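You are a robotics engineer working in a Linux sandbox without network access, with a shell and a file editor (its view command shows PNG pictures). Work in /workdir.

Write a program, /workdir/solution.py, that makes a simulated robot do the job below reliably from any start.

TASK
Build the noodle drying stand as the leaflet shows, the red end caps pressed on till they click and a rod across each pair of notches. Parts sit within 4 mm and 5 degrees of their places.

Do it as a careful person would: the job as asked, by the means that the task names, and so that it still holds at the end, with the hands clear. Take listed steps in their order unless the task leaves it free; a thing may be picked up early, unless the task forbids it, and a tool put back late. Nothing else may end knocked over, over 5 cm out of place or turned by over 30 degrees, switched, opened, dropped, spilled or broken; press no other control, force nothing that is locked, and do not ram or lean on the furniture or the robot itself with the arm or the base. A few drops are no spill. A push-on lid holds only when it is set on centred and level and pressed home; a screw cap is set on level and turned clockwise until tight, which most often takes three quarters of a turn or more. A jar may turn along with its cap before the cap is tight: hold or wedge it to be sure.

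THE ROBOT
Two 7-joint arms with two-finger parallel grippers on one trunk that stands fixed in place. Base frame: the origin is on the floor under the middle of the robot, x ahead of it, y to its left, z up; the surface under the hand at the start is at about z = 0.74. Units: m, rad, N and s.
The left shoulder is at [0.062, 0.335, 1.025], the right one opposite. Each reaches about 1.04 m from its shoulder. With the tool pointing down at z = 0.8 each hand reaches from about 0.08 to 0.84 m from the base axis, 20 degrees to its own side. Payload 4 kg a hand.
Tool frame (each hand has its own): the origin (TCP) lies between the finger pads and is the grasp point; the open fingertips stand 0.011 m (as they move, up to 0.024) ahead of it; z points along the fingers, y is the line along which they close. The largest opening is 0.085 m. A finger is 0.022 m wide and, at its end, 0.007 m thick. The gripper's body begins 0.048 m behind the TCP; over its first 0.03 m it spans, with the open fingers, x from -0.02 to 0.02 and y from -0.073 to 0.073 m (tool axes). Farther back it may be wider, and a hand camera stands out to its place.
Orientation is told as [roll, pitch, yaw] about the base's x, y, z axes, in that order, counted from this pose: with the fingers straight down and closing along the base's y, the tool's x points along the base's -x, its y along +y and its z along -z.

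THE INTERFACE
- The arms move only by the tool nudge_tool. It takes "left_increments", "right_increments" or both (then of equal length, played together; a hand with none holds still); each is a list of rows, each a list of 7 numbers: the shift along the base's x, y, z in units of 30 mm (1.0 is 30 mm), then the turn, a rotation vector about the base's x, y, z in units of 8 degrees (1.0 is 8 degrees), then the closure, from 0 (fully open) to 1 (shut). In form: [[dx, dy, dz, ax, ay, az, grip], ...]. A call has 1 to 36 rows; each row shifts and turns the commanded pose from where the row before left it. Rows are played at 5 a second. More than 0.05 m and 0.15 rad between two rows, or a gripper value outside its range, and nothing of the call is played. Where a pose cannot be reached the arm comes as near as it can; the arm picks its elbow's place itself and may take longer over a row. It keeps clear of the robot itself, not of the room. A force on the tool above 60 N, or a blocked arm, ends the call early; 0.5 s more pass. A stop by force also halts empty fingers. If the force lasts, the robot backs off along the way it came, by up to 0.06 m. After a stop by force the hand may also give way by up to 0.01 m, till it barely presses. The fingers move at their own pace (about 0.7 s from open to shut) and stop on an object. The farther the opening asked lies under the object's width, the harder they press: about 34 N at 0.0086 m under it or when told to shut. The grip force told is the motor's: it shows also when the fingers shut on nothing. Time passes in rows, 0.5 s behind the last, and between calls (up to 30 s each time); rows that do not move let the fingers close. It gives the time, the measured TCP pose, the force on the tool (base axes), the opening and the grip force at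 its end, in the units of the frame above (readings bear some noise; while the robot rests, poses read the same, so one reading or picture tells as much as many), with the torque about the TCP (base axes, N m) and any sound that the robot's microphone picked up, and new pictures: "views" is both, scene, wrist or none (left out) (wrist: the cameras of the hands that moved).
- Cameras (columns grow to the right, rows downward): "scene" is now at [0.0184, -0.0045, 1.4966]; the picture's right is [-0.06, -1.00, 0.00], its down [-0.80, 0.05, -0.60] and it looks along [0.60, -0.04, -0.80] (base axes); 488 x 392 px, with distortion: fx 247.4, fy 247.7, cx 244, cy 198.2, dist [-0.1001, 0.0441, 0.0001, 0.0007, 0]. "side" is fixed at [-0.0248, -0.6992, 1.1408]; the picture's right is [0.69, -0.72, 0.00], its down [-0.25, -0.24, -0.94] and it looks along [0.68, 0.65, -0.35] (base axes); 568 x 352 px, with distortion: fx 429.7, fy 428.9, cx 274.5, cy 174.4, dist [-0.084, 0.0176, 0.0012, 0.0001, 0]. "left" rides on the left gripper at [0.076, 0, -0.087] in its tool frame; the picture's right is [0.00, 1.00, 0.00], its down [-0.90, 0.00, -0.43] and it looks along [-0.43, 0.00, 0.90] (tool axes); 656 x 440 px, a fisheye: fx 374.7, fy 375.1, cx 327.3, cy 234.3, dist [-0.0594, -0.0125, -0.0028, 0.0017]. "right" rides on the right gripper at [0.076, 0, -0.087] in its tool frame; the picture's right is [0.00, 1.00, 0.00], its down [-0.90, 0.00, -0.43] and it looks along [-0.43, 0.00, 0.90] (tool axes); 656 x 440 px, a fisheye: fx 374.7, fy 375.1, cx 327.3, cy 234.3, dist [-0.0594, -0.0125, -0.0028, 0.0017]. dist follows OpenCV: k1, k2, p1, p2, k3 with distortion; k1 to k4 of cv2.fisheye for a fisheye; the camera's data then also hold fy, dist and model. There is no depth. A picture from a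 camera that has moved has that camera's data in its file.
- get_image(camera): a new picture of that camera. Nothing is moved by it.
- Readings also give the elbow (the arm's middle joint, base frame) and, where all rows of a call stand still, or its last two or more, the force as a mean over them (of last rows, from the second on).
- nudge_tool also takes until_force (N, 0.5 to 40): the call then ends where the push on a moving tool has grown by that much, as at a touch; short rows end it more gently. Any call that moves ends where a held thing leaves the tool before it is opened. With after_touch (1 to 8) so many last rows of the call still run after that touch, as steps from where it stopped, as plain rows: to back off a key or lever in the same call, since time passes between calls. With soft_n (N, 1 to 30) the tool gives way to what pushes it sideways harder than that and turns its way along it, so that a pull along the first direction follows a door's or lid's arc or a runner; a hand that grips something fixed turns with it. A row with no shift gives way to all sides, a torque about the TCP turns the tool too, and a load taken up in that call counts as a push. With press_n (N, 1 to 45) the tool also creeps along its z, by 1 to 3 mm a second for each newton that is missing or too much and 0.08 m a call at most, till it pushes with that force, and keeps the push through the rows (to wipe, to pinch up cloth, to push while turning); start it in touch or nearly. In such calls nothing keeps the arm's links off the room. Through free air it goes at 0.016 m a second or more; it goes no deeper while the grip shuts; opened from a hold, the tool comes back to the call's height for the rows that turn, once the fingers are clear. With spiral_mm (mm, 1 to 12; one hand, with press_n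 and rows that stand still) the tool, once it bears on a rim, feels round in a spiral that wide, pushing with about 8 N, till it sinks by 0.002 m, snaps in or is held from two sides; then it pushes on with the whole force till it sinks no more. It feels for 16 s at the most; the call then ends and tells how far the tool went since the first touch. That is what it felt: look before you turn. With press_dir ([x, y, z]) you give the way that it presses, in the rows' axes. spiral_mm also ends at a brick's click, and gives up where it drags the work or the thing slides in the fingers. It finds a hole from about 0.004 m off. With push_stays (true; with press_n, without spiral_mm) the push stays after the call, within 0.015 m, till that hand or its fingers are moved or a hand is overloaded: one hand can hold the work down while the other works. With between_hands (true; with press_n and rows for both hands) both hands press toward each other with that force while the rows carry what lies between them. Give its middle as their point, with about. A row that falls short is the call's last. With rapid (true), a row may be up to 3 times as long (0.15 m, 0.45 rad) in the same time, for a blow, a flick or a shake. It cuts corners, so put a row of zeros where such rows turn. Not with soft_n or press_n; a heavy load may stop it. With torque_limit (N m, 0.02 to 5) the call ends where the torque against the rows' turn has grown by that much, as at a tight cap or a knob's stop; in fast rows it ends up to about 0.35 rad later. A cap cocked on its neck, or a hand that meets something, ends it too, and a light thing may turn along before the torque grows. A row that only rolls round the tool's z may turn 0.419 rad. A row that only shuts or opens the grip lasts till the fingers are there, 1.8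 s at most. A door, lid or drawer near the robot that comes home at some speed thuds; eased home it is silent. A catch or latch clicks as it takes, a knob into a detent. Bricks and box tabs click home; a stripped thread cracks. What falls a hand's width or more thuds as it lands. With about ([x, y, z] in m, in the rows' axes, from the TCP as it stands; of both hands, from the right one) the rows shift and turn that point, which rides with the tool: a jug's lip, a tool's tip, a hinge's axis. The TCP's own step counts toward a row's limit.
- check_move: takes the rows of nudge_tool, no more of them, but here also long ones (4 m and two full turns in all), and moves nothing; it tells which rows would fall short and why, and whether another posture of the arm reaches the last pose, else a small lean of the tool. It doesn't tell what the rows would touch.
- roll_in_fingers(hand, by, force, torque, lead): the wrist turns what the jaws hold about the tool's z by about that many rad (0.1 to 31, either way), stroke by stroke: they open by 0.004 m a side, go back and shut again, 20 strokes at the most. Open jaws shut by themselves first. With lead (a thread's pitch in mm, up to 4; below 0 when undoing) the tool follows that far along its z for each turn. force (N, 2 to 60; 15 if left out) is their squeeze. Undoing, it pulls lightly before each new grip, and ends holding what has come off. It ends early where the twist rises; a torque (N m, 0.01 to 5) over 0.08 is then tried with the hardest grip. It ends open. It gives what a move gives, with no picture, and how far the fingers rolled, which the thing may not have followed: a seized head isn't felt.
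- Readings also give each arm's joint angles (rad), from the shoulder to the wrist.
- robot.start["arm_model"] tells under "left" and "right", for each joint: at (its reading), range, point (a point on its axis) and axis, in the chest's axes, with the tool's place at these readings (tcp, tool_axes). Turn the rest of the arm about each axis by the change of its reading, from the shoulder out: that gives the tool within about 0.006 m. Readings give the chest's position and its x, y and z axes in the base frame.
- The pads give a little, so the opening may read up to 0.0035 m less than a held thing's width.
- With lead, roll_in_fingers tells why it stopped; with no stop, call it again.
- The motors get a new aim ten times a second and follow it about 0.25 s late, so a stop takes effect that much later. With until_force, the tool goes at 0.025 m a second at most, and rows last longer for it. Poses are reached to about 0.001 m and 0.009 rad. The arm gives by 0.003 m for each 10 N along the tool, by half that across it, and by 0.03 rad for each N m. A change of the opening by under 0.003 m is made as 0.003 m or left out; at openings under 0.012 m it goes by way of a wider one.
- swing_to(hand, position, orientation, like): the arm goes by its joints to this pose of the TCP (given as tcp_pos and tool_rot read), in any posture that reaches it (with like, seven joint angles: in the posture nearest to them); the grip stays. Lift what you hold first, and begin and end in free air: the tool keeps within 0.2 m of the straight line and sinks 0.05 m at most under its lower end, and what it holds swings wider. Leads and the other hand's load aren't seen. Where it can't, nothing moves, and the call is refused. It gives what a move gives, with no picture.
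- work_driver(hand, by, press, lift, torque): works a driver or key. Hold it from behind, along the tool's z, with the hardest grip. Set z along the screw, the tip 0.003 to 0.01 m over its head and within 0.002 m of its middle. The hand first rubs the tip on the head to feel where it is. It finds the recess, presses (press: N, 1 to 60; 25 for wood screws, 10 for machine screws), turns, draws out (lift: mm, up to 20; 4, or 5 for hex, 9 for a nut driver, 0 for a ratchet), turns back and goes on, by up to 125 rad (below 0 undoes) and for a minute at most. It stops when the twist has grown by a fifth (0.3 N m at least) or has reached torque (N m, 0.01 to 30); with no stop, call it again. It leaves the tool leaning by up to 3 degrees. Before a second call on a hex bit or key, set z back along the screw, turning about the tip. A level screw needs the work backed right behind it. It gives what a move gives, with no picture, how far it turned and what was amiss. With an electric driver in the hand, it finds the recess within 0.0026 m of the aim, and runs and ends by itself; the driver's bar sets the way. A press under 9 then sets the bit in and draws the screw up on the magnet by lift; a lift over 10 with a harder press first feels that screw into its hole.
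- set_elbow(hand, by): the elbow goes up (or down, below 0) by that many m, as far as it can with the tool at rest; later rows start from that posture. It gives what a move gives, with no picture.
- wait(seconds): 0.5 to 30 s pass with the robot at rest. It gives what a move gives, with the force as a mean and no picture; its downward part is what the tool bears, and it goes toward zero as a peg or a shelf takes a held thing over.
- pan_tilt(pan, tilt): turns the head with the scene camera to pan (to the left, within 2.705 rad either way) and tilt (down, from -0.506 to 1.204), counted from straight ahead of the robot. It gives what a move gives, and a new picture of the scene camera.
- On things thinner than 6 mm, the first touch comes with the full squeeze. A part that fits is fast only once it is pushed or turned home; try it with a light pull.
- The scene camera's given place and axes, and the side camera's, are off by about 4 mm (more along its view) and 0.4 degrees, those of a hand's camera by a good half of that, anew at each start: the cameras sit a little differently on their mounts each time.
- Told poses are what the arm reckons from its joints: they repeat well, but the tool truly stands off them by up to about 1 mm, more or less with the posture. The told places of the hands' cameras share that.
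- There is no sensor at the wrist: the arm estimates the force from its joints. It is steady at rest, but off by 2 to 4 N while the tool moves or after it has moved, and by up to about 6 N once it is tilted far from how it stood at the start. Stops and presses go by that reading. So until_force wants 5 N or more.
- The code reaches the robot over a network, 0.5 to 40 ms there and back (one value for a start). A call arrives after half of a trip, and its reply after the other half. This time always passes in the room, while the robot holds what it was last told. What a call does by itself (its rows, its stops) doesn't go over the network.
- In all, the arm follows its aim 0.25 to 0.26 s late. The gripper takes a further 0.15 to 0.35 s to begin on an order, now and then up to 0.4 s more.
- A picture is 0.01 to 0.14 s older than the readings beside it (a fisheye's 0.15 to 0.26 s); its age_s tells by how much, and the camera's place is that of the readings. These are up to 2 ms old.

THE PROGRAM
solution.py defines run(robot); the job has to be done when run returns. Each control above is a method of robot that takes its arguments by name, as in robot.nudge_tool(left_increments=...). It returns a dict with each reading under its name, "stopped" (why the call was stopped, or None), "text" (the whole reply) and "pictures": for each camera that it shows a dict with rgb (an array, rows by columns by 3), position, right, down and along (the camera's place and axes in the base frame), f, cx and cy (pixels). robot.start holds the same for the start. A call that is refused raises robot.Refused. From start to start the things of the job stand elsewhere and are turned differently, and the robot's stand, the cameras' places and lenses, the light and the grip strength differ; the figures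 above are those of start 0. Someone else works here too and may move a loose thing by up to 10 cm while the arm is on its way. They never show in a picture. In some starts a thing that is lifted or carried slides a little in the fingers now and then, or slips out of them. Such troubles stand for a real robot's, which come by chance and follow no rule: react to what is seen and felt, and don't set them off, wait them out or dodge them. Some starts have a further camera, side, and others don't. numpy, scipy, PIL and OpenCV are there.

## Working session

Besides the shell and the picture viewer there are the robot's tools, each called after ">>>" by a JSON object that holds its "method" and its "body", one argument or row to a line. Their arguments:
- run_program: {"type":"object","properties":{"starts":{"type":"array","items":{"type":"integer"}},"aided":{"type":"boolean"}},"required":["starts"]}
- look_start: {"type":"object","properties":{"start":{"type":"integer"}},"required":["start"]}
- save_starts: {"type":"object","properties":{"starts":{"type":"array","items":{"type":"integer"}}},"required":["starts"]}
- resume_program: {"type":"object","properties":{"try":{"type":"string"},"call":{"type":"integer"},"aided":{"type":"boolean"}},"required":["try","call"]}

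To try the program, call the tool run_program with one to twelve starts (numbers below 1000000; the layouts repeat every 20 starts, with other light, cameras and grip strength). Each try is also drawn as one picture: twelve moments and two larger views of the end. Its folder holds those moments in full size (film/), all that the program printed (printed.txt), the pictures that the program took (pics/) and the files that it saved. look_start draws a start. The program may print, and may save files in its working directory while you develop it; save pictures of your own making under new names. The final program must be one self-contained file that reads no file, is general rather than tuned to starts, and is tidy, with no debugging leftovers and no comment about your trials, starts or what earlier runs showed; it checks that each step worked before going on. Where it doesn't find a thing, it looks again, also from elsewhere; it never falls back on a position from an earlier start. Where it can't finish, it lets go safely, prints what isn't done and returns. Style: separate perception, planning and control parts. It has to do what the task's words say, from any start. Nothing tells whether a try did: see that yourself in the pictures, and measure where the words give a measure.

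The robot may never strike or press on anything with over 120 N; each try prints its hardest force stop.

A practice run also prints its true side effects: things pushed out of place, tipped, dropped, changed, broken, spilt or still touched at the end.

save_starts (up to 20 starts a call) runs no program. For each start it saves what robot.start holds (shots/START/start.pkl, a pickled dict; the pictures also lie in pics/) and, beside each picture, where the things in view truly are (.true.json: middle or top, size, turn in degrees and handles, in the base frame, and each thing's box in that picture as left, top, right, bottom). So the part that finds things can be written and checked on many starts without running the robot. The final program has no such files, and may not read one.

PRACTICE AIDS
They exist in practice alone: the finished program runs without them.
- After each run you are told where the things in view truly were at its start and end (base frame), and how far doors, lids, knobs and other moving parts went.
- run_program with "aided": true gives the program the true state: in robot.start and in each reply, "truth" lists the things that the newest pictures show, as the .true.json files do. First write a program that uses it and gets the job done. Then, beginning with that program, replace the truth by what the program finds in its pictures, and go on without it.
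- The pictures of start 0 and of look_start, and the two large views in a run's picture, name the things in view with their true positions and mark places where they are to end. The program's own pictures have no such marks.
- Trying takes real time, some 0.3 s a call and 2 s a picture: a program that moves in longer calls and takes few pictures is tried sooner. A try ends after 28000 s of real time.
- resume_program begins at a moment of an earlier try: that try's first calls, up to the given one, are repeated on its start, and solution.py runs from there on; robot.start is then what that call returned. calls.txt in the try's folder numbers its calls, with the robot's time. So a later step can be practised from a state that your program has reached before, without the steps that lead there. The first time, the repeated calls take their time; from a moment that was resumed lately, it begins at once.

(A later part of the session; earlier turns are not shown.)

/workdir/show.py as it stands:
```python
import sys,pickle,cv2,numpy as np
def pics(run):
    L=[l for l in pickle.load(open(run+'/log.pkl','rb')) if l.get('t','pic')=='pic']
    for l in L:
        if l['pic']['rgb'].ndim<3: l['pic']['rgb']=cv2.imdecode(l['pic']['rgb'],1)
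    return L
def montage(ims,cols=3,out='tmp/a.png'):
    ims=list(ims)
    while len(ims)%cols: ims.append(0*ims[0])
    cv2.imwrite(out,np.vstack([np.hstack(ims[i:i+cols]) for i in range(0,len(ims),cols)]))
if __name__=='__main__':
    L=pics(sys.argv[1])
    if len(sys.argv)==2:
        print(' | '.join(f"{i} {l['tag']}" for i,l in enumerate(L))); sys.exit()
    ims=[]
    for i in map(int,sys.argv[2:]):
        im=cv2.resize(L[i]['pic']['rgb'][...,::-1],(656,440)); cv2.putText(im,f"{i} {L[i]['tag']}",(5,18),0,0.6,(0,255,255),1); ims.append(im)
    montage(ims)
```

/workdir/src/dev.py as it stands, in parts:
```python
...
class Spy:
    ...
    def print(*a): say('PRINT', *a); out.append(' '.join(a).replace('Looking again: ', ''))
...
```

```bash
cd /workdir && cut -c1-190 runs/013_start8/full.txt | grep -v "look [0-9]* survey" | head -150
```

```text
   8.2 c3     pan_tilt 
  37.9 c23 CAM [-0.4, -1.7, -2.9, -3.1, 3.8, -0.2] terr [0.1, 0.1, -1.3] tilt 0
  72.3 c44 CAM [-0.8, 0.9, -1.8, 2.1, -4.5, 4.2] terr [-1.1, -0.1, 0.2] tilt 0
  72.3 c44   refit_stand base 1.00 1.00 n1461 [0.3, 0.3, -0.7] rot 0.2 
  72.3 c44 SURVEY 7.7s [5, 6, 7, 8, 9, 15, 16, 17, 18, 19] filled 0 lacking [0, 0, 0, 0] [('post', [0.552, -0.437, 0.832], np.float64(1.0)), ('post', [0.442, -0.437, 0.832], np.float64(1.0))
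  72.3 c44   choose 0.4s
  72.3 c44 PICK right post [0.497, -0.437, 0.832] [-0.0, -0.0, 1.0] at [0.497, -0.437, 0.885] lean [-0.0, -0.0] yaw -2.6 out [-0.0, 0.0, 0.05] q [-0.7, 0.5, -0.5, 1.3, 0.0, 1.3, 1.8]
  85.7 c47   look 20 pick post right
  85.7 c47   pick post 0.95 0.47 n111 [-0.6, -0.3, -0.2] rot 0.2 terr [-1.5, -0.1, 0.5] tilt 0
  89.1 c49     right 10 [0.4965, -0.4371, 0.8848] F [-1.6, -1.5, 1.4] w 0.0287  
  93.3 c51     right 12 [0.4965, -0.4373, 0.9184] F [-0.7, -1.4, -1.8] w 0.0161  
  97.6 c54   look 21 hover post0 right
  97.6 c54   load 0.88 0.81 n101 [1.5, 0.8, -0.2] rot 1.0 terr [0.2, -0.7, -0.1] tilt 0 0.0s
  97.6 c54   refit_stand base 0.98 0.94 n81 [-0.0, -0.9, 0.1] rot 0.1 terr [-0.8, -0.7, -0.3] tilt 0
  97.6 c54   lined up at [0.595, -0.048, 0.889] lean [-0.01, 0.01] yaw -2.6
 100.3 c56     right 12 [0.5946, -0.0476, 0.915] F [0.0, -1.7, 1.3] w 0.0161 stopped in row 6 (right hand): the force on the tool changed by as muc 
 100.3 c56   lower False off [-0.0, 0.0, 25.9]
 102.1 c59   look 22 hover post0 right
 102.1 c59   load 0.89 0.75 n103 [-1.2, 0.7, -0.4] rot -1.2 terr [-0.6, -0.6, 0.3] tilt 1 0.4s
 102.1 c59   refit_stand base 0.98 0.96 n95 [-0.2, 0.4, 0.1] rot 0.1 terr [-1.0, -0.4, -0.2] tilt 0
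 102.1 c59   lined up at [0.594, -0.047, 0.889] lean [0.0, -0.01] yaw -2.6
 106.8 c61     right 13 [0.5957, -0.0461, 0.8903] F [-1.1, -3.8, 1.7] w 0.0161 stopped in row 13 (right hand): the force on the tool changed by as mu 
 106.8 c61   lower True off [1.2, 1.2, 1.4]
 109.2 c64   look 23 done right
 109.2 c64   refit_stand base 0.99 0.93 n87 [0.2, -0.0, 0.2] rot 0.2 terr [-0.8, -0.4, 0.0] tilt 0
 109.2 c64   check_seat post 0.98 0.60 n92 [-0.8, -0.7, -0.8] rot 0.1 terr [-1.4, -1.0, -1.5] tilt 0
 109.2 c64   choose 0.4s
 109.2 c64 PICK right post [0.552, -0.437, 0.832] [-0.0, -0.0, 1.0] at [0.552, -0.437, 0.885] lean [-0.0, -0.0] yaw -2.6 out [-0.0, 0.0, 0.05] q [0.4, 0.8, -0.2, 1.0, 0.2, 1.3, -0.1]
 113.2 c66   look 24 pick post right
 113.2 c66   pick post 0.95 0.54 n112 [-0.3, -0.2, 0.0] rot 0.3 terr [-1.1, -0.0, 0.7] tilt 0
 116.6 c68     right 10 [0.5518, -0.4373, 0.885] F [-0.1, -1.8, 0.5] w 0.0287  
 120.8 c70     right 12 [0.5521, -0.4375, 0.919] F [0.4, 0.1, -1.4] w 0.0161  
 125.1 c73   look 25 hover post1 right
 125.1 c73   load 0.85 0.69 n101 [1.5, 0.6, -0.9] rot 0.5 terr [0.2, -0.9, 0.9] tilt 0 0.4s
 125.1 c73   refit_stand base 0.95 0.88 n220 [0.2, 0.0, 0.2] rot 0.2 terr [-0.7, -0.4, 0.3] tilt 0
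 125.1 c73   lined up at [0.475, -0.048, 0.89] lean [-0.0, 0.01] yaw -2.6
 129.9 c75     right 13 [0.4745, -0.0479, 0.8903] F [0.2, -1.7, 2.8] w 0.0161 stopped in row 13 (right hand): the force on the tool changed by as mu 
 129.9 c75   lower True off [-0.2, 0.2, 0.7]
 132.3 c78   look 26 done right
 132.3 c78   refit_stand base 0.92 0.90 n213 [-0.4, -0.1, -0.0] rot 0.0 terr [-1.1, -0.5, 0.3] tilt 0
 132.3 c78   check_seat post 0.91 0.58 n92 [-0.2, -0.0, 0.7] rot 0.2 terr [-1.0, -1.5, 0.7] tilt 0
 132.3 c78   choose 0.4s
 132.3 c78 PICK right post [0.442, -0.437, 0.832] [-0.0, -0.0, 1.0] at [0.442, -0.437, 0.885] lean [-0.0, -0.0] yaw -2.6 out [-0.0, 0.0, 0.05] q [0.4, 0.6, -0.2, 1.5, 0.1, 1.1, -0.2]
 136.2 c80   look 27 pick post right
 136.2 c80   pick post 0.95 0.50 n112 [-0.6, -0.1, 0.1] rot 0.2 terr [-1.3, -0.0, 0.8] tilt 0
 139.7 c82     right 10 [0.4416, -0.4368, 0.885] F [0.2, -1.8, 1.7] w 0.0287  
 143.9 c84     right 12 [0.4413, -0.437, 0.9183] F [-0.2, -1.9, -0.4] w 0.0161  
 147.4 c87   look 28 hover post2 right
 147.4 c87   load 0.83 0.84 n101 [1.3, 0.8, -0.5] rot 0.9 terr [-0.1, 0.1, 1.0] tilt 0 0.4s
 147.4 c87   refit_stand base 0.98 0.95 n147 [-0.6, 0.2, 0.0] rot 0.1 terr [-1.7, -0.3, 0.3] tilt 0
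 147.4 c87   lined up at [0.594, -0.292, 0.889] lean [-0.01, 0.02] yaw -2.6
 150.4 c89     right 13 [0.5939, -0.2918, 0.9147] F [-0.6, -1.0, 2.4] w 0.0161 stopped in row 6 (right hand): the force on the tool changed by as muc 
 150.4 c89   lower False off [-0.4, -0.1, 25.5]
 152.2 c92   look 29 hover post2 right
 152.2 c92   load 0.88 0.71 n101 [-0.3, 0.7, -0.7] rot -1.6 terr [-0.1, -0.4, 1.3] tilt 1 0.4s
 152.2 c92   refit_stand base 0.98 0.97 n162 [0.5, 0.1, -0.0] rot 0.0 terr [-1.2, -0.1, 0.3] tilt 0
 152.2 c92   lined up at [0.594, -0.292, 0.888] lean [0.01, -0.01] yaw -2.6
 156.5 c94     right 12 [0.5946, -0.2921, 0.8898] F [-0.5, -1.6, 7.9] w 0.0161  
 156.5 c94   lower True off [0.7, 0.1, 1.4]
 160.2 c98   look 30 done right
 160.2 c98   refit_stand base 0.96 0.95 n161 [-0.5, 0.4, -0.1] rot 0.0 terr [-1.7, 0.2, 0.2] tilt 0
 160.2 c98   check_seat post 0.95 0.58 n92 [-0.7, -0.5, -0.6] rot 0.1 terr [-2.3, -0.5, -0.4] tilt 0
 160.2 c98   choose 0.3s
 160.2 c98 PICK right post [0.607, -0.437, 0.832] [-0.0, -0.0, 1.0] at [0.607, -0.437, 0.885] lean [-0.0, -0.0] yaw -2.6 out [-0.0, 0.0, 0.05] q [0.0, 0.6, -0.1, 1.3, 0.1, 1.2, 0.4]
 163.0 c100   look 31 pick post right
 163.0 c100   pick post 0.91 0.44 n112 [0.0, -0.1, -0.0] rot 0.2 terr [-0.7, 0.2, 0.7] tilt 0
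 166.4 c102     right 10 [0.6065, -0.4363, 0.8847] F [0.0, -2.2, 1.3] w 0.0287  
 170.6 c104     right 12 [0.6067, -0.4369, 0.919] F [0.5, -2.7, -1.1] w 0.0161  
 174.1 c107   look 32 hover post3 right
 174.1 c107   load 0.88 0.70 n103 [0.4, 0.6, -1.6] rot -0.4 terr [-0.3, 0.1, 1.4] tilt 0 0.4s
 174.1 c107   refit_stand base 0.94 0.86 n181 [0.0, -0.3, -0.1] rot 0.1 terr [-1.7, -0.1, 0.1] tilt 0
 174.1 c107   lined up at [0.474, -0.292, 0.889] lean [0.01, -0.01] yaw -2.6
 178.7 c109     right 12 [0.4737, -0.2911, 0.8906] F [0.6, -1.8, 1.5] w 0.0161 stopped in row 12 (right hand): the force on the tool changed by as mu 
 178.7 c109   lower True off [0.0, 0.9, 1.8]
 181.1 c112   look 33 done right
 181.1 c112   refit_stand base 0.94 0.81 n182 [0.4, 0.3, -0.3] rot 0.1 terr [-1.3, 0.2, -0.2] tilt 0
 181.1 c112   check_seat post 0.93 0.55 n92 [-0.8, -0.1, -0.2] rot 0.2 terr [-1.0, -0.2, -1.1] tilt 0
 181.1 c112   choose 0.1s
 181.1 c112 PICK right rail [0.407, -0.156, 0.75] [-0.054, 0.999, -0.0] at [0.407, -0.156, 0.768] lean [-0.0, 0.0] yaw -1.5 out [0.0, 0.0, 0.05] q [-0.0, 0.4, -0.1, 1.8, 0.1, 1.0, 0.4]
 186.2 c115   look 34 pick rail right
 186.2 c115   pick rail 0.98 0.75 n100 [0.1, 0.6, 0.5] rot 0.5 terr [-1.0, 0.0, 0.6] tilt 0
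 189.6 c117     right 10 [0.4071, -0.1548, 0.769] F [0.1, -1.3, 2.8] w 0.0347  
 192.0 c119     right 3 [0.4075, -0.155, 0.7768] F [-0.3, -1.6, -1.2] w 0.022  
 196.3 c122   look 35 hover rail0 right
 196.3 c122   load 0.93 0.65 n55 [1.1, 0.7, 0.2] rot 1.2 terr [-0.3, 1.4, -0.3] tilt 0 0.4s
 196.3 c122   refit_stand base 0.98 0.93 n151 [-0.1, -0.3, 0.4] rot 0.3 terr [-1.5, -0.1, 0.3] tilt 0
 196.3 c122   lined up at [0.595, -0.17, 0.924] lean [-0.02, 0.0] yaw -1.6
 201.1 c124     right 15 [0.5945, -0.1699, 0.9238] F [1.1, -0.2, 2.9] w 0.022  
 201.1 c124   lower True off [-0.2, -0.3, -0.1]
 203.3 c127   look 36 done right
 203.3 c127   refit_stand base 0.92 0.92 n171 [0.1, 0.2, 0.0] rot 0.1 terr [-1.4, 0.0, 0.3] tilt 0
 203.3 c127   check_seat rail 0.98 0.72 n90 [0.1, 1.1, 0.0] rot 0.3 terr [-1.1, 1.0, 0.2] tilt 0
 203.3 c127   choose 0.1s
 203.3 c127 PICK right rail [0.34, -0.136, 0.75] [0.041, 0.999, 0.0] at [0.34, -0.131, 0.768] lean [-0.25, 0.01] yaw -1.6 out [0.0, -0.0, 0.05] q [0.1, 0.7, -0.3, 1.2, 0.2, 1.4, 1.1]
 206.3 c129   look 37 pick rail right
 206.3 c129   pick rail 0.98 0.77 n94 [0.3, 1.4, 0.2] rot 0.3 terr [-0.2, 0.6, 0.4] tilt 0
 209.8 c131     right 10 [0.3405, -0.1301, 0.7677] F [0.5, -0.6, 1.1] w 0.0353  
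 212.2 c133     right 3 [0.3405, -0.1293, 0.7769] F [-0.6, -0.4, -1.4] w 0.022  
 216.2 c136   look 38 hover rail1 right
 216.2 c136   load 0.92 0.61 n70 [-0.5, 0.6, 0.0] rot -0.1 terr [-0.0, 0.8, -0.0] tilt 0 0.4s
 216.2 c136   refit_stand base 0.99 0.47 n202 [0.2, 0.3, -0.2] rot 0.2 terr [-1.1, 0.3, 0.1] tilt 0
 216.2 c136   lined up at [0.476, -0.163, 0.923] lean [-0.25, 0.0] yaw -1.6
 221.0 c138     right 15 [0.4754, -0.1638, 0.9224] F [-0.3, -1.5, 3.8] w 0.022  
 221.0 c138   lower True off [-0.1, -0.3, -0.2]
 223.4 c141   look 39 done right
 223.4 c141   refit_stand base 0.94 0.70 n226 [0.1, -0.9, -0.1] rot 0.2 terr [-1.0, -0.5, -0.0] tilt 0
 223.4 c141   check_seat rail 0.95 0.70 n80 [-0.1, -0.2, -0.0] rot 0.2 terr [-0.7, 0.3, 0.2] tilt 0
 223.4 c141   choose 0.8s
 223.4 c141 PICK right cap [0.555, -0.375, 0.751] [-0.0, 0.0, 1.0] at [0.555, -0.375, 0.768] lean [0.0, -0.0] yaw 2.1 out [-0.0, -0.0, 0.05] q [0.3, 0.5, -0.3, 1.5, 0.4, 1.3, 0.8]
 230.8 c143   look 40 pick cap right
 230.8 c143   pick cap 0.76 0.61 n40 [-1.3, 0.9, -0.2] rot 0.0 terr [-2.2, 0.3, 0.0] tilt 0
 234.4 c145     right 11 [0.5537, -0.3735, 0.7679] F [0.8, -0.8, 0.7] w 0.0353  
 237.0 c147     right 3 [0.5543, -0.3737, 0.7767] F [-0.2, -1.0, -1.4] w 0.022  
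 241.9 c150   look 41 hover cap0 right
 241.9 c150   load 0.88 0.94 n40 [-3.5, 0.5, 5.2] rot 12.7 terr [-1.2, 4.4, -6.2] tilt 0 0.3s
 241.9 c150   refit_stand base 0.95 0.65 n261 [-0.6, -0.4, 0.5] rot 0.4 terr [-1.6, -1.0, 0.5] tilt 0
 244.2 c152   look 42 hover cap0 right
 244.2 c152   load 0.65 0.91 n40 [0.1, 0.7, 0.0] rot -6.4 terr [-1.2, 4.9, -4.9] tilt 13 0.3s
 244.2 c152   refit_stand base 0.93 0.64 n247 [-0.3, 0.1, 0.1] rot 0.2 terr [-1.9, -0.9, 0.6] tilt 0
 245.4 c154   look 43 hover cap0 right
 245.4 c154   load 0.53 0.94 n40 [0.4, 0.6, -0.3] rot -0.9 terr [-1.8, 3.6, -4.6] tilt 6 0.3s
 245.4 c154   refit_stand base 0.91 0.67 n250 [0.7, 0.5, 0.4] rot 0.1 terr [-1.2, -0.4, 1.0] tilt 0
 245.4 c154   lined up at [0.595, -0.054, 0.949] lean [0.11, -0.0] yaw 1.6
 249.0 c156     right 8 [0.5949, -0.0535, 0.9547] F [-1.0, -1.4, 1.7] w 0.022 stopped in row 8 (right hand): the force on the tool changed by as muc 
 249.0 c156   lower False off [0.1, 0.2, 5.6]
 250.8 c159   look 44 hover cap0 right
 250.8 c159   load 0.82 0.94 n40 [-0.2, 0.5, 0.2] rot -0.3 terr [-1.4, 4.4, -5.7] tilt 6 0.3s
 250.8 c159   refit_stand base 0.92 0.63 n252 [-0.3, -0.5, -0.4] rot 0.1 terr [-1.5, -0.9, 0.7] tilt 0
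 250.8 c159   lined up at [0.595, -0.054, 0.949] lean [0.1, -0.0] yaw 1.6
 254.5 c161     right 9 [0.5954, -0.054, 0.9548] F [0.5, -2.1, 0.8] w 0.022 stopped in row 9 (right hand): the force on the tool changed by as muc 
 254.5 c161   lower False off [0.8, 0.3, 5.9]
 256.3 c164   look 45 hover cap0 right
 256.3 c164   load 0.65 0.94 n40 [0.9, 0.8, -0.5] rot -0.7 terr [-1.5, 4.3, -4.6] tilt 7 0.3s
 256.3 c164   refit_stand base 0.91 0.68 n243 [-0.2, -0.2, -0.2] rot 0.1 terr [-1.7, -1.0, 0.5] tilt 0
 256.3 c164   lined up at [0.595, -0.054, 0.948] lean [0.09, -0.0] yaw 1.6
 259.8 c166     right 9 [0.5944, -0.0511, 0.9463] F [-0.3, -1.4, 1.4] w 0.022  
 259.8 c166   lower True off [-0.3, 2.5, -2.1]
 262.2 c169   look 46 done right
 262.2 c169   refit_stand base 0.92 0.68 n241 [0.5, 0.1, -0.2] rot 0.0 terr [-1.2, -0.9, 0.3] tilt 0
 262.2 c169   check_seat cap 0.59 0.91 n29 [-0.2, 1.4, -0.4] rot 0.1 terr [-1.0, -0.5, -1.6] tilt 0
 262.2 c169 PRESS ('cap', 0)
 267.6 c173     right 3 [0.5953, -0.0483, 0.9618] F [-0.2, -1.8, 3.3] w 0.0  
 269.7 c174     right 8 [0.597, -0.0478, 0.961] F [-1.1, -1.9, 15.4] w 0.0  
 271.8 c175     right 8 [0.5984, -0.0472, 0.9602] F [-0.8, -1.5, 27.8] w 0.0  ['heard: snap']
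 273.6 c177   choose 0.8s
 273.6 c177 PICK right cap [0.623, -0.375, 0.751] [-0.0, -0.0, 1.0] at [0.623, -0.375, 0.772] lean [-0.0, -0.0] yaw 1.0 out [-0.0, 0.0, 0.05] q [0.6, 0.8, 0.4, 0.9, -0.3, 1.5, -1.9]
 279.4 c180   look 47 pick cap right
 279.4 c180   pick cap 0.71 0.94 n40 [-0.5, 0.7, -0.3] rot 0.1 terr [-1.6, 0.5, -0.1] tilt 0
 283.1 c182     right 11 [0.6224, -0.374, 0.7709] F [-0.6, -1.5, 1.8] w 0.0347  
 285.4 c184     right 3 [0.623, -0.3742, 0.7799] F [-0.5, -2.1, -1.3] w 0.022  
```

View /workdir/runs/013_start8/film.png

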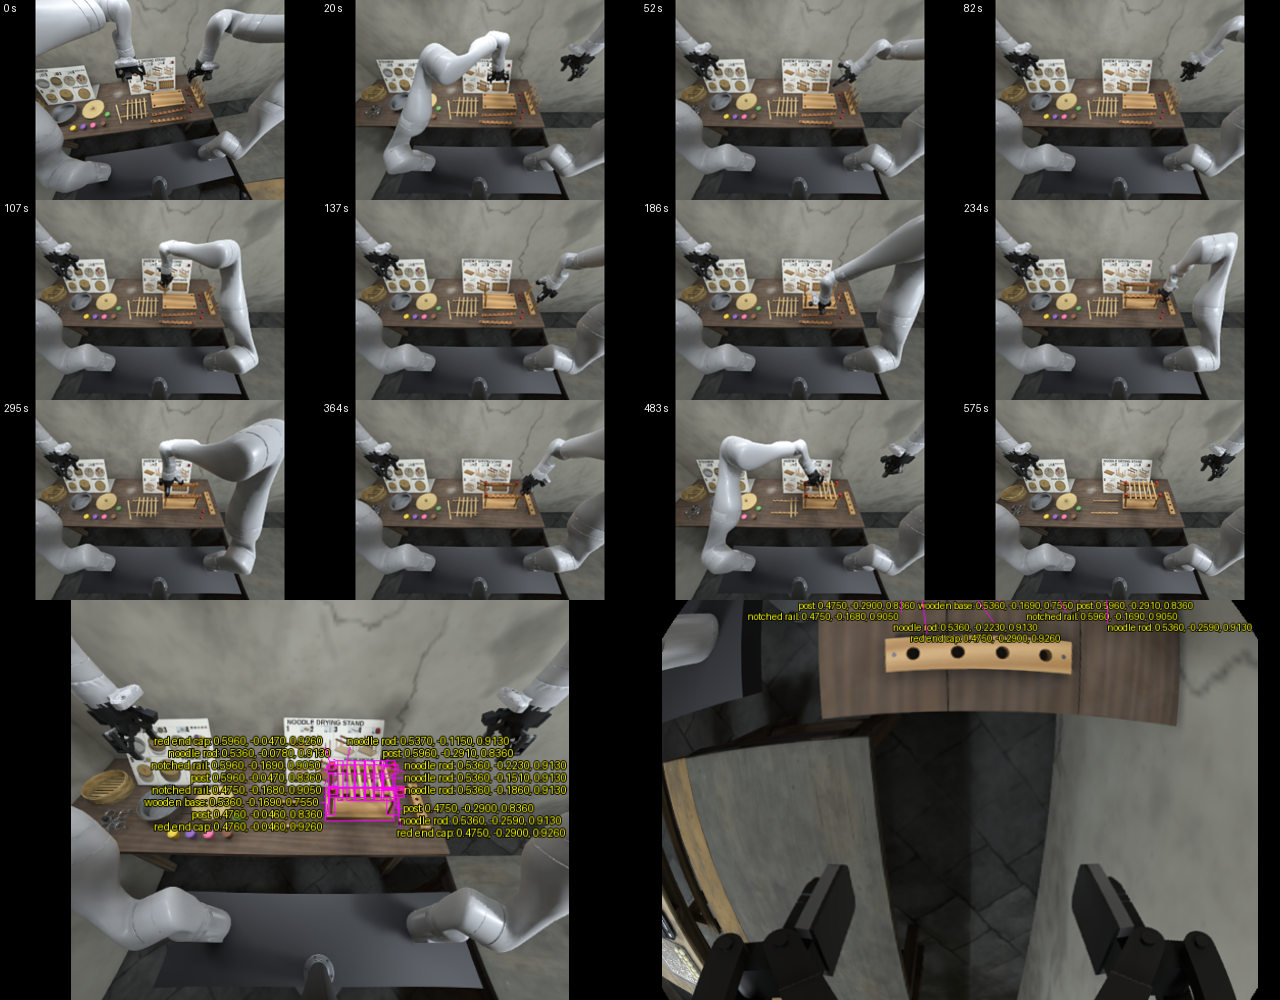

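```bash
cd /workdir && cut -c1-170 runs/013_start8/full.txt | grep -v "look [0-9]* survey" | tail -n +151 | grep -E "PICK|load|lower|PRINT|snap|pick (cap|rod)|check_seat|SURVEY|choose" | grep -v look | head -90
```

```text
 290.4 c187   load 0.65 0.94 n40 [-2.2, 0.5, 3.9] rot 0.1 terr [-1.7, 1.9, -3.4] tilt 1 0.3s
 293.7 c189   lower True off [0.1, 0.6, -1.7]
 296.1 c192   check_seat cap 0.65 0.91 n29 [-0.2, 0.7, -0.2] rot 0.1 terr [-1.4, -0.1, -2.3] tilt 0
 303.5 c197     right 8 [0.4766, -0.0462, 0.9604] F [0.3, -1.6, 14.1] w 0.0  ['heard: snap']
 305.3 c199   choose 0.4s
 305.3 c199 PICK right cap [0.435, -0.363, 0.751] [0.0, 0.0, 1.0] at [0.435, -0.363, 0.768] lean [0.0, 0.0] yaw 1.6 out [0.0, -0.0, 0.05] q [0.8, 0.5, 0.3, 1.4, -0.2, 1.3
 310.8 c202   pick cap 0.76 0.76 n40 [-0.6, 1.2, -0.3] rot 0.0 terr [51.3, -25.8, -0.1] tilt 0
 321.1 c209   load 0.65 0.91 n40 [-2.3, 0.8, 4.0] rot -0.2 terr [-2.3, -242.4, 20.5] tilt 0 0.3s
 322.4 c211   load 0.71 0.91 n40 [0.0, 0.8, -0.6] rot -3.2 terr [-3.3, -243.7, 27.0] tilt 0 0.3s
 323.6 c213   load 0.65 0.94 n40 [-1.0, 0.8, 1.8] rot 6.6 terr [-3.1, -243.3, 25.5] tilt 0 0.3s
 324.9 c215   load 0.71 0.91 n40 [0.4, 0.8, -0.7] rot -0.8 terr [-3.5, -243.5, 26.0] tilt 0 0.3s
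 328.2 c217   lower False off [0.8, -0.4, 6.3]
 330.1 c220   load 0.65 0.94 n40 [0.1, 0.4, -0.3] rot -1.0 terr [-2.5, -244.2, 27.4] tilt 0 0.3s
 333.4 c222   lower True off [0.1, 0.4, -2.3]
 336.0 c225   check_seat cap 0.53 0.91 n29 [0.7, -0.7, -0.7] rot 0.1 terr [-1.4, -244.1, 0.8] tilt 0
 343.9 c230     right 8 [0.5958, -0.2905, 0.9603] F [-0.3, -2.0, 14.5] w 0.0  ['heard: snap']
 345.6 c232   choose 2.9s
 345.6 c232 PICK right cap [0.382, -0.336, 0.751] [0.0, 0.0, 1.0] at [0.384, -0.34, 0.768] lean [0.22, 0.13] yaw 2.1 out [0.0, 0.0, 0.05] q [0.3, 0.6, 0.4, 1.3, -0.2, 1.3
 353.1 c235   pick cap 0.94 0.65 n40 [-1.3, 1.6, -0.3] rot 0.0 terr [-2.0, 1.4, -0.1] tilt 0
 363.5 c242   load 0.82 0.94 n40 [-2.0, 0.7, 2.9] rot 0.1 terr [-1.9, 3.6, -2.8] tilt 0 0.0s
 366.8 c244   lower True off [0.4, 0.3, -1.2]
 369.6 c247   check_seat cap 0.94 0.91 n29 [0.1, 1.4, -1.2] rot 0.0 terr [-1.1, 1.5, -3.4] tilt 0
 379.6 c253     right 8 [0.4775, -0.291, 0.9603] F [-1.4, -0.7, 28.2] w 0.0  ['heard: snap']
 381.4 c255   choose 4.9s
 381.4 c255 PICK left rod [0.458, 0.254, 0.746] [0.959, 0.282, 0.0] at [0.446, 0.251, 0.766] lean [0.0, -0.0] yaw 0.3 out [0.0, 0.0, 0.05] q [-0.4, 0.4, 0.1, 1.2, -0.0, 1
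 397.0 c259   pick rod 0.98 0.93 n93 [0.7, 0.5, -0.8] rot 0.3 terr [0.6, -0.1, -0.7] tilt 90
 409.1 c266   load 0.86 0.56 n70 [0.4, 0.2, -0.4] rot -0.7 terr [-0.6, -0.9, -0.7] tilt 90 0.3s
 412.2 c268   lower True off [0.8, -0.4, 0.5]
 414.6 c271   check_seat rod 0.96 0.89 n81 [0.5, 0.8, -0.2] rot 0.2 terr [-0.1, -1.3, -0.9] tilt 90
 414.6 c271   choose 1.8s
 414.6 c271 PICK left rod [0.482, 0.178, 0.757] [1.0, 0.0, -0.0] at [0.494, 0.186, 0.772] lean [-0.5, -0.0] yaw -3.1 out [-0.0, 0.024, 0.044] q [0.7, 1.1, -0.4, 0.4, 0.2,
 424.1 c273   pick rod 0.70 0.81 n92 [0.5, -0.6, -0.5] rot 0.3 terr [-0.2, -0.6, -1.1] tilt 90
 435.8 c280   load 0.78 0.63 n74 [0.2, -0.2, -0.8] rot 1.0 terr [0.2, -0.6, -0.8] tilt 90 0.3s
 439.1 c282   lower True off [0.4, -0.8, 0.4]
 441.6 c285   check_seat rod 0.94 0.87 n82 [0.3, -1.0, -0.5] rot 0.4 terr [0.1, -1.3, 0.1] tilt 90
 441.6 c285   choose 1.6s
 441.6 c285 PICK left rod [0.483, 0.14, 0.757] [1.0, 0.001, 0.0] at [0.495, 0.148, 0.772] lean [-0.5, -0.0] yaw -3.1 out [-0.0, 0.024, 0.044] q [0.7, 0.8, 0.0, 1.0, -0.5,
 446.5 c287   pick rod 0.90 0.73 n92 [0.2, -0.4, -0.3] rot 0.2 terr [-0.3, -0.4, -1.2] tilt 90
 457.5 c294   load 0.67 0.67 n74 [0.0, 0.0, -0.7] rot 1.3 terr [-0.3, -0.5, 0.1] tilt 90 0.3s
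 461.0 c298   load 0.78 0.72 n74 [0.3, 0.1, 0.9] rot -0.2 terr [0.4, -1.1, -0.8] tilt 89 0.3s
 464.2 c300   lower True off [0.7, -0.4, 1.0]
 466.6 c303   check_seat rod 0.88 0.84 n83 [-0.4, 0.1, -0.1] rot 0.3 terr [0.2, -1.1, 0.0] tilt 90
 466.6 c303   choose 1.1s
 466.6 c303 PICK left rod [0.482, 0.106, 0.757] [1.0, 0.001, -0.0] at [0.494, 0.114, 0.772] lean [-0.5, -0.0] yaw -3.1 out [-0.0, 0.024, 0.044] q [0.6, 0.8, 0.0, 1.1, -0.
 470.7 c305   pick rod 0.85 0.73 n92 [0.2, -0.5, -0.5] rot 0.3 terr [-0.4, -0.6, -1.3] tilt 90
 481.4 c312   load 0.86 0.63 n76 [0.4, 0.0, 0.5] rot 2.1 terr [-0.3, -0.9, -1.5] tilt 90 0.3s
 482.7 c314   load 0.82 0.69 n69 [0.2, -0.0, -0.7] rot -2.2 terr [-0.1, -1.0, -0.6] tilt 87 0.3s
 483.9 c316   load 0.84 0.67 n76 [-0.9, 0.2, 0.5] rot 2.8 terr [-1.2, -0.8, -1.1] tilt 89 0.3s
 485.2 c318   load 0.84 0.76 n76 [0.9, 0.0, -0.0] rot -1.0 terr [0.5, -0.9, -1.8] tilt 88 0.3s
 488.4 c320   lower True off [0.9, -0.1, 0.6]
 491.0 c323   check_seat rod 0.87 0.84 n83 [-0.1, -0.0, -0.1] rot 0.2 terr [-0.4, 0.1, 0.0] tilt 90
 491.0 c323   choose 0.9s
 491.0 c323 PICK left rod [0.474, 0.069, 0.757] [1.0, 0.025, -0.0] at [0.486, 0.077, 0.772] lean [-0.5, -0.01] yaw -3.1 out [-0.001, 0.024, 0.044] q [0.5, 0.7, -0.1, 1.2,
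 494.8 c325   pick rod 0.84 0.84 n92 [0.6, -0.8, -0.1] rot 0.1 terr [0.3, -1.1, -1.2] tilt 90
 505.1 c332   load 0.85 0.64 n69 [-0.0, -0.2, -1.3] rot -0.7 terr [0.2, -0.5, -0.2] tilt 90 0.3s
 508.3 c334   lower True off [1.4, -0.4, 1.8]
 512.2 c338   check_seat rod 0.90 0.81 n79 [0.3, -0.4, -0.8] rot 0.3 terr [-0.9, -0.7, -1.7] tilt 90
 512.2 c338   choose 0.4s
 512.2 c338 PICK left rod [0.483, 0.034, 0.757] [1.0, -0.0, -0.0] at [0.495, 0.038, 0.773] lean [-0.25, 0.0] yaw 3.1 out [0.0, 0.012, 0.048] q [0.6, 0.8, -0.0, 1.0, -0.2,
 515.0 c340   pick rod 0.98 0.84 n92 [-0.6, -0.4, -0.7] rot 0.3 terr [-1.0, -0.5, -1.5] tilt 90
 524.9 c347   load 0.80 0.72 n74 [0.2, -0.0, 0.9] rot 0.9 terr [-1.1, -1.1, -1.8] tilt 90 0.3s
 528.1 c349   lower True off [0.7, -0.1, -0.4]
 530.5 c352   check_seat rod 0.81 0.80 n81 [-0.0, 0.5, -0.5] rot 0.2 terr [0.5, -0.8, -0.7] tilt 90
 572.5 c376   check_seat post 0.86 0.50 n154 [1.4, -0.6, 0.0] rot 0.2 
 572.5 c376   check_seat post 0.89 0.50 n129 [-0.1, -0.9, -0.0] rot 0.2 
 572.5 c376   check_seat post 0.70 0.50 n159 [0.1, 0.2, -0.0] rot 0.1 
 572.5 c376   check_seat post 0.79 0.50 n136 [0.2, -0.8, 0.0] rot 0.2 
 572.5 c376   check_seat rail 0.90 0.71 n437 [0.3, -0.3, -0.6] rot 0.5 
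 572.5 c376   check_seat rail 0.88 0.74 n622 [-0.2, 0.7, 0.0] rot 0.3 
 572.5 c376   check_seat cap 0.59 0.81 n105 [1.4, -0.2, -2.6] rot 0.1 
 572.5 c376   check_seat cap 0.63 0.90 n121 [-0.7, -0.6, -1.3] rot 0.0 
 572.5 c376   check_seat cap 0.74 0.95 n103 [0.5, 0.5, -1.3] rot 0.0 
 572.5 c376   check_seat cap 0.73 0.90 n128 [-0.2, -0.5, -0.5] rot 0.1 
 572.5 c376   check_seat rod 0.87 0.56 n340 [1.7, 0.0, -0.0] rot 0.6 
 572.5 c376   check_seat rod 0.85 0.76 n314 [0.9, -0.0, -0.2] rot 0.2 
 572.5 c376   check_seat rod 0.66 0.53 n287 [0.4, -0.0, 0.1] rot 0.3 
 572.5 c376   check_seat rod 0.65 0.65 n276 [0.3, -0.0, -0.0] rot 0.3 
 572.5 c376   check_seat rod 0.77 0.67 n316 [1.6, -0.6, -0.4] rot 0.5 
 572.5 c376   check_seat rod 0.74 0.52 n342 [1.1, 0.4, -0.0] rot 0.3 
 572.5 c376 SURVEY 1.3s [83, 84, 85, 86, 87, 88, 89, 90, 91, 92] filled 16 lacking [0, 0, 0, 0] []
 575.4 c377 PRINT The stand is built.
```

```bash
cd /workdir && cut -c1-230 runs/013_start6/full.txt | grep -E "CAM|PICK|load|lower|PRINT|snap|pick (cap|rod|rail|post)|SURVEY|choose|refit_stand" | grep -v look | head -70
```

```text
  44.3 c25 CAM [2.6, -0.3, 2.0, 1.1, 2.9, 5.8] terr [0.7, -0.1, -0.9] tilt 0
  76.5 c46 CAM [0.3, 1.7, -2.2, -3.2, -2.9, -1.4] terr [0.2, 0.1, -1.0] tilt 0
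  76.5 c46   refit_stand base 1.00 1.00 n1447 [0.3, -0.2, -0.3] rot 0.3 
  76.5 c46 SURVEY 12.2s [5, 6, 7, 8, 9, 15, 16, 17, 18, 19] filled 0 lacking [0, 1, 0, 0] [('post', [0.398, -0.437, 0.831], np.float64(1.0)), ('post', [0.454, -0.437, 0.831], np.float64(1.0)), ('post', [0.343, -0.437, 0.831], np.f
 117.9 c61   refit_stand base 0.99 1.00 n2104 [-0.0, 0.0, 0.1] rot 0.1 
 117.9 c61 SURVEY 17.2s [5, 6, 7, 8, 9, 15, 16, 17, 18, 19, 20, 21, 22, 23, 24, 25, 26] filled 0 lacking [0, 1, 0, 0] [('post', [0.399, -0.437, 0.831], np.float64(1.0)), ('post', [0.454, -0.437, 0.831], np.float64(1.0)), ('post', 
 167.0 c77   refit_stand base 0.99 1.00 n2773 [0.1, -0.0, 0.2] rot 0.0 
 167.0 c77 SURVEY 21.4s [5, 6, 7, 8, 9, 15, 16, 17, 18, 19, 20, 21, 22, 23, 24, 25, 26, 27, 28, 29, 30, 31, 32, 33] filled 0 lacking [0, 1, 0, 0] [('post', [0.399, -0.437, 0.831], np.float64(1.0)), ('post', [0.454, -0.437, 0.831],
 167.0 c77   choose 0.4s
 167.0 c77 PICK right post [0.509, -0.437, 0.831] [0.0, 0.0, 1.0] at [0.509, -0.437, 0.884] lean [-0.0, -0.0] yaw -2.6 out [-0.0, 0.0, 0.05] q [-0.1, 0.4, 0.6, 1.2, -0.3, 1.6, 2.2]
 196.0 c81   pick post 0.94 0.45 n111 [-0.4, -0.9, 0.1] rot 0.1 terr [0.4, -1.2, -0.4] tilt 0
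 208.6 c88   load 0.82 0.68 n110 [0.2, 0.8, 1.0] rot 1.1 terr [-0.1, -0.3, -2.4] tilt 0 0.4s
 208.6 c88   refit_stand base 0.98 0.93 n80 [-0.7, -0.5, -0.0] rot 0.1 terr [-0.1, -0.6, -1.0] tilt 0
 211.8 c90   lower False off [-1.0, -0.2, 23.6]
 213.6 c93   load 0.67 0.80 n107 [1.3, 1.3, 0.9] rot 1.7 terr [1.5, -0.7, -3.3] tilt 2 0.4s
 213.6 c93   refit_stand base 0.98 0.94 n82 [0.3, 0.3, 0.0] rot 0.1 terr [0.2, -0.4, -1.0] tilt 0
 216.9 c95   lower False off [1.0, 1.5, 22.4]
 218.7 c98   load 0.86 0.66 n110 [-3.4, 1.0, -1.0] rot -3.2 terr [-0.7, -1.5, -1.7] tilt 4 0.4s
 218.7 c98   refit_stand base 0.98 0.97 n102 [0.1, 0.1, 0.0] rot 0.1 terr [0.3, -0.3, -1.0] tilt 0
 220.1 c100   load 0.89 0.64 n110 [0.9, 1.0, -0.6] rot -0.6 terr [-0.3, -0.9, -1.6] tilt 1 0.4s
 220.1 c100   refit_stand base 0.98 0.95 n89 [-0.0, -0.3, 0.1] rot 0.1 terr [0.2, -0.6, -0.9] tilt 0
 224.4 c102   lower True off [-1.3, -0.3, -0.9]
 226.9 c105   refit_stand base 0.98 0.93 n84 [0.0, -0.0, -0.0] rot 0.1 terr [0.3, -0.6, -0.9] tilt 0
 226.9 c105   choose 0.4s
 226.9 c105 PICK right post [0.454, -0.437, 0.831] [-0.0, 0.0, 1.0] at [0.454, -0.437, 0.884] lean [-0.0, -0.0] yaw -2.6 out [-0.0, 0.0, 0.05] q [1.1, 0.7, 0.8, 1.4, -0.5, 1.3, 0.3]
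 231.1 c107   pick post 0.91 0.50 n112 [-0.5, -0.3, 0.0] rot 0.2 terr [0.2, -0.7, -0.5] tilt 0
 243.6 c114   load 0.88 0.63 n103 [0.5, 0.7, -1.2] rot -0.2 terr [0.6, -0.2, -0.0] tilt 0 0.4s
 243.6 c114   refit_stand base 0.94 0.90 n223 [-0.3, 0.1, -0.1] rot 0.1 terr [-0.0, -0.5, -1.0] tilt 0
 248.4 c116   lower True off [-0.1, 0.3, 0.9]
 250.8 c119   refit_stand base 0.94 0.91 n210 [0.1, 0.1, 0.1] rot 0.1 terr [0.1, -0.4, -0.9] tilt 0
 250.8 c119 PRINT Looking again: a post is not seen to sit right.
 298.1 c143   refit_stand base 0.53 0.23 n1782 [4.4, 0.8, 0.4] rot 1.1 
 298.1 c143   refit_stand base 0.96 0.89 n1786 [1.3, 0.7, 0.5] rot 0.9 
 298.1 c143 SURVEY 12.0s [43, 44, 45, 46, 47, 48, 49, 50, 51, 52] filled 2 lacking [0, 1, 0, 0] [('post', [0.398, -0.437, 0.831], np.float64(1.0)), ('post', [0.343, -0.437, 0.831], np.float64(1.0))]
 337.8 c158   refit_stand base 0.95 0.90 n3550 [0.1, -0.0, 0.1] rot 0.1 
 337.8 c158 SURVEY 10.8s [43, 44, 45, 46, 47, 48, 49, 50, 51, 52, 53, 54, 55, 56, 57, 58, 59] filled 2 lacking [0, 0, 0, 0] [('post', [0.399, -0.437, 0.831], np.float64(1.0)), ('post', [0.344, -0.437, 0.831], np.float64(1.0))]
 337.8 c158   choose 0.4s
 337.8 c158 PICK right post [0.399, -0.437, 0.831] [0.0, -0.0, 1.0] at [0.399, -0.437, 0.884] lean [0.0, 0.0] yaw -2.6 out [0.0, -0.0, 0.05] q [-0.7, 0.4, -0.4, 1.1, 0.2, 1.6, 1.9]
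 356.6 c162   pick post 0.92 0.39 n111 [-0.7, -1.4, -0.1] rot 0.2 terr [0.2, -1.3, -0.6] tilt 0
 356.6 c162 PRINT Looking again: a post is not where it was.
 396.1 c185   refit_stand base 0.97 0.92 n2287 [-0.2, 0.2, -0.3] rot 0.1 
 396.1 c185 SURVEY 12.1s [61, 62, 63, 64, 65, 66, 67, 68, 69, 70] filled 2 lacking [0, 1, 0, 0] [('post', [0.398, -0.438, 0.831], np.float64(1.0)), ('post', [0.343, -0.437, 0.831], np.float64(1.0))]
 434.9 c199   refit_stand base 0.96 0.91 n3584 [0.1, -0.1, 0.0] rot 0.1 
 434.9 c199 SURVEY 10.6s [61, 62, 63, 64, 65, 66, 67, 68, 69, 70, 71, 72, 73, 74, 75, 76, 77] filled 2 lacking [0, 0, 0, 0] [('post', [0.398, -0.437, 0.831], np.float64(1.0)), ('post', [0.343, -0.437, 0.831], np.float64(1.0))]
 434.9 c199   choose 0.3s
 434.9 c199 PICK right post [0.398, -0.437, 0.831] [0.0, 0.0, 1.0] at [0.398, -0.437, 0.884] lean [0.0, 0.0] yaw -2.6 out [0.0, -0.0, 0.05] q [-0.6, 0.4, -0.3, 1.1, 0.1, 1.6, 1.9]
 453.4 c203   pick post 0.92 0.46 n112 [-0.5, -1.0, 0.1] rot 0.2 terr [-0.2, -1.4, -0.4] tilt 0
 465.4 c210   load 0.91 0.64 n110 [1.2, 1.0, 0.6] rot 0.8 terr [1.0, -0.5, -1.7] tilt 0 0.4s
 465.4 c210   refit_stand base 0.94 0.95 n149 [-0.6, -0.6, -0.4] rot 0.1 terr [-0.3, -0.9, -1.0] tilt 0
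 469.9 c212   lower True off [-0.5, 0.5, -0.6]
 472.6 c215   refit_stand base 0.96 0.95 n159 [0.3, 0.3, -0.0] rot 0.1 terr [-0.1, -0.6, -1.1] tilt 0
 472.6 c215   choose 2.6s
 472.6 c215 PICK right post [0.343, -0.437, 0.831] [-0.0, -0.0, 1.0] at [0.345, -0.436, 0.884] lean [-0.13, 0.22] yaw -2.6 out [-0.0, 0.0, 0.05] q [-0.0, 0.4, -0.2, 1.7, 0.1, 1.1, 0.2]
 478.0 c217   pick post 0.92 0.52 n112 [-0.2, -0.9, -0.1] rot 0.2 terr [-0.1, -1.1, -0.5] tilt 0
 489.4 c224   load 0.86 0.78 n90 [-0.5, 0.7, 0.1] rot -0.0 terr [-0.6, -1.1, -1.2] tilt 1 0.4s
 489.4 c224   refit_stand base 0.93 0.76 n128 [-0.2, -0.7, 0.3] rot 0.2 terr [-0.3, -1.3, -0.8] tilt 0
 494.1 c226   lower True off [0.6, 1.0, 0.2]
 496.8 c229   refit_stand base 0.94 0.65 n122 [-0.0, 0.3, -0.3] rot 0.1 terr [-0.3, -1.0, -1.1] tilt 0
 496.8 c229   choose 0.6s
 496.8 c229 PICK right rail [0.315, -0.157, 0.749] [-0.029, 1.0, 0.0] at [0.314, -0.121, 0.767] lean [0.0, -0.0] yaw -1.5 out [-0.0, -0.0, 0.05] q [0.0, 0.4, -0.3, 1.8, 0.2, 1.2, 0.1]
 503.1 c232   pick rail 0.98 0.76 n105 [0.4, 0.2, -0.6] rot 0.2 terr [1.4, -0.1, -1.6] tilt 0
 513.6 c239   load 0.94 0.60 n68 [0.5, 1.4, 1.0] rot 0.1 terr [1.8, 0.6, -2.6] tilt 0 0.4s
 513.6 c239   refit_stand base 0.97 0.95 n144 [0.3, 0.3, -0.0] rot 0.2 terr [-0.0, -0.7, -1.2] tilt 0
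 518.6 c241   lower True off [0.5, 0.5, -1.3]
 521.0 c244   refit_stand base 0.98 0.78 n175 [0.1, 0.1, -0.0] rot 0.0 terr [0.1, -0.6, -1.2] tilt 0
 521.0 c244   choose 0.5s
 521.0 c244 PICK right rail [0.247, -0.19, 0.749] [-0.043, 0.999, -0.0] at [0.245, -0.145, 0.767] lean [-0.5, -0.02] yaw -1.5 out [0.0, 0.0, 0.05] q [0.2, 0.5, -0.5, 1.4, 0.3, 1.2, 0.9]
 524.6 c246   pick rail 0.98 0.58 n108 [0.2, 0.9, 0.1] rot 0.2 terr [1.2, 1.0, -0.9] tilt 0
 531.4 c250 PRINT Looking again: the fingers did not close on a rail.
 574.5 c273   refit_stand base 0.92 0.81 n3446 [0.2, 0.3, 0.5] rot 0.2 
```

```bash
cd /workdir && cut -c1-200 runs/013_start6/full.txt | awk '$1>243 && $1<300' | head -40; echo; cut -c1-250 runs/013_start6/full.txt | awk '$1>520 && $1<640' | grep -v "look.*survey" | head -40; python - <<'E'
from show import pics
L=pics('runs/013_start6')
last=None
for i,l in enumerate(L):
    for t in l['truth'] or []:
        if t['name']=='wooden base' and (last is None or t['centre']!=last): last=t['centre']; print(i,l['tag'],t['centre'],t['yaw'])
E
```

```text
 243.6 c114   look 41 hover post1 right
 243.6 c114   load 0.88 0.63 n103 [0.5, 0.7, -1.2] rot -0.2 terr [0.6, -0.2, -0.0] tilt 0 0.4s
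 243.6 c114   refit_stand base 0.94 0.90 n223 [-0.3, 0.1, -0.1] rot 0.1 terr [-0.0, -0.5, -1.0] tilt 0
 243.6 c114   lined up at [0.377, -0.01, 0.888] lean [0.0, -0.0] yaw -2.6
 248.4 c116     right 12 [0.3768, -0.0097, 0.8888] F [0.5, 0.2, 0.5] w 0.016 stopped in row 12 (right hand): the force on the tool changed by as mu 
 248.4 c116   lower True off [-0.1, 0.3, 0.9]
 250.8 c119   look 42 done right
 250.8 c119   refit_stand base 0.94 0.91 n210 [0.1, 0.1, 0.1] rot 0.1 terr [0.1, -0.4, -0.9] tilt 0
 250.8 c119   check_seat post 0.93 0.40 n92 [-0.1, -0.1, 0.2] rot 0.2 terr [0.8, -0.9, 0.2] tilt 0
 250.8 c119 PRINT Looking again: a post is not seen to sit right.
 257.2 c122   look 43 survey right
 259.2 c124   look 44 survey right
 263.2 c126   look 45 survey right
 265.8 c128   look 46 survey right
 269.6 c130   look 47 survey right
 279.0 c132     swing_to 
 286.1 c135   look 48 survey left
 288.1 c137   look 49 survey left
 291.9 c139   look 50 survey left
 294.3 c141   look 51 survey left
 298.1 c143   look 52 survey left
 298.1 c143   refit_stand base 0.53 0.23 n1782 [4.4, 0.8, 0.4] rot 1.1 
 298.1 c143   refit_stand base 0.96 0.89 n1786 [1.3, 0.7, 0.5] rot 0.9 
 298.1 c143   check_seat post 0.92 0.91 n412 [-0.1, 0.3, 0.4] rot 0.2 
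 298.1 c143   check_seat post 0.96 0.78 n551 [-0.1, -0.3, -0.1] rot 0.1 
 298.1 c143 SURVEY 12.0s [43, 44, 45, 46, 47, 48, 49, 50, 51, 52] filled 2 lacking [0, 1, 0, 0] [('post', [0.398, -0.437, 0.831], np.float64(1.0)), ('post', [0.343, -0.437, 0.831], np.float64(1.0))]

 521.0 c244   look 86 done right
 521.0 c244   refit_stand base 0.98 0.78 n175 [0.1, 0.1, -0.0] rot 0.0 terr [0.1, -0.6, -1.2] tilt 0
 521.0 c244   check_seat rail 0.98 0.71 n95 [0.8, 0.1, -1.8] rot 0.5 terr [1.0, 0.3, -3.0] tilt 0
 521.0 c244   choose 0.5s
 521.0 c244 PICK right rail [0.247, -0.19, 0.749] [-0.043, 0.999, -0.0] at [0.245, -0.145, 0.767] lean [-0.5, -0.02] yaw -1.5 out [0.0, 0.0, 0.05] q [0.2, 0.5, -0.5, 1.4, 0.3, 1.2, 0.9]
 524.6 c246   look 87 pick rail right
 524.6 c246   pick rail 0.98 0.58 n108 [0.2, 0.9, 0.1] rot 0.2 terr [1.2, 1.0, -0.9] tilt 0
 528.3 c248     right 11 [0.2458, -0.1439, 0.7667] F [-2.1, -0.1, 0.2] w 0.0352  
 531.4 c250 PRINT Looking again: the fingers did not close on a rail.
 574.5 c273   refit_stand base 0.92 0.81 n3446 [0.2, 0.3, 0.5] rot 0.2 
 574.5 c273   check_seat post 0.85 0.83 n282 [0.2, 1.0, 0.3] rot 0.2 
 574.5 c273   check_seat post 0.96 0.78 n565 [-0.1, -0.3, 0.0] rot 0.1 
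 574.5 c273   check_seat post 0.86 0.81 n286 [-0.0, 0.5, 0.2] rot 0.1 
 574.5 c273   check_seat post 0.88 0.81 n570 [0.7, -1.0, 0.8] rot 0.1 
 574.5 c273   check_seat rail 0.88 0.69 n593 [-0.1, 0.0, 0.3] rot 0.4 
 574.5 c273 SURVEY 6.5s [88, 89, 90, 91, 92, 93, 94, 95, 96, 97] filled 5 lacking [0, 0, 0, 0] [('rail', [0.331, -0.178, 0.749], np.float64(-0.0))]
 574.5 c273   choose 0.2s
 574.5 c273   choose 1.3s
 574.5 c273 PRINT Looking again: no rail was found that can be grasped.
 621.7 c294   refit_stand base 0.92 0.83 n3472 [0.1, -0.2, 0.4] rot 0.0 
 621.7 c294   check_seat post 0.91 0.83 n285 [0.2, 0.2, -0.4] rot 0.3 
 621.7 c294   check_seat post 0.95 0.82 n568 [-0.2, -0.3, -0.3] rot 0.2 
 621.7 c294   check_seat post 0.88 0.79 n287 [-0.1, 0.6, 0.2] rot 0.1 
 621.7 c294   check_seat post 0.93 0.87 n572 [0.1, -0.5, 0.3] rot 0.2 
 621.7 c294   check_seat rail 0.90 0.73 n616 [0.1, -0.7, 0.0] rot 0.3 
 621.7 c294 SURVEY 6.5s [98, 99, 100, 101, 102, 103, 104, 105, 106, 107] filled 5 lacking [0, 0, 0, 0] [('rail', [0.331, -0.178, 0.749], np.float64(-0.0))]
 621.7 c294   choose 0.2s
 621.7 c294   choose 1.3s
 621.7 c294 PRINT Looking again: no rail was found that can be grasped.
0 survey [0.433, -0.133, 0.755] -92.0
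43 survey [0.437, -0.147, 0.755] -91.0
```

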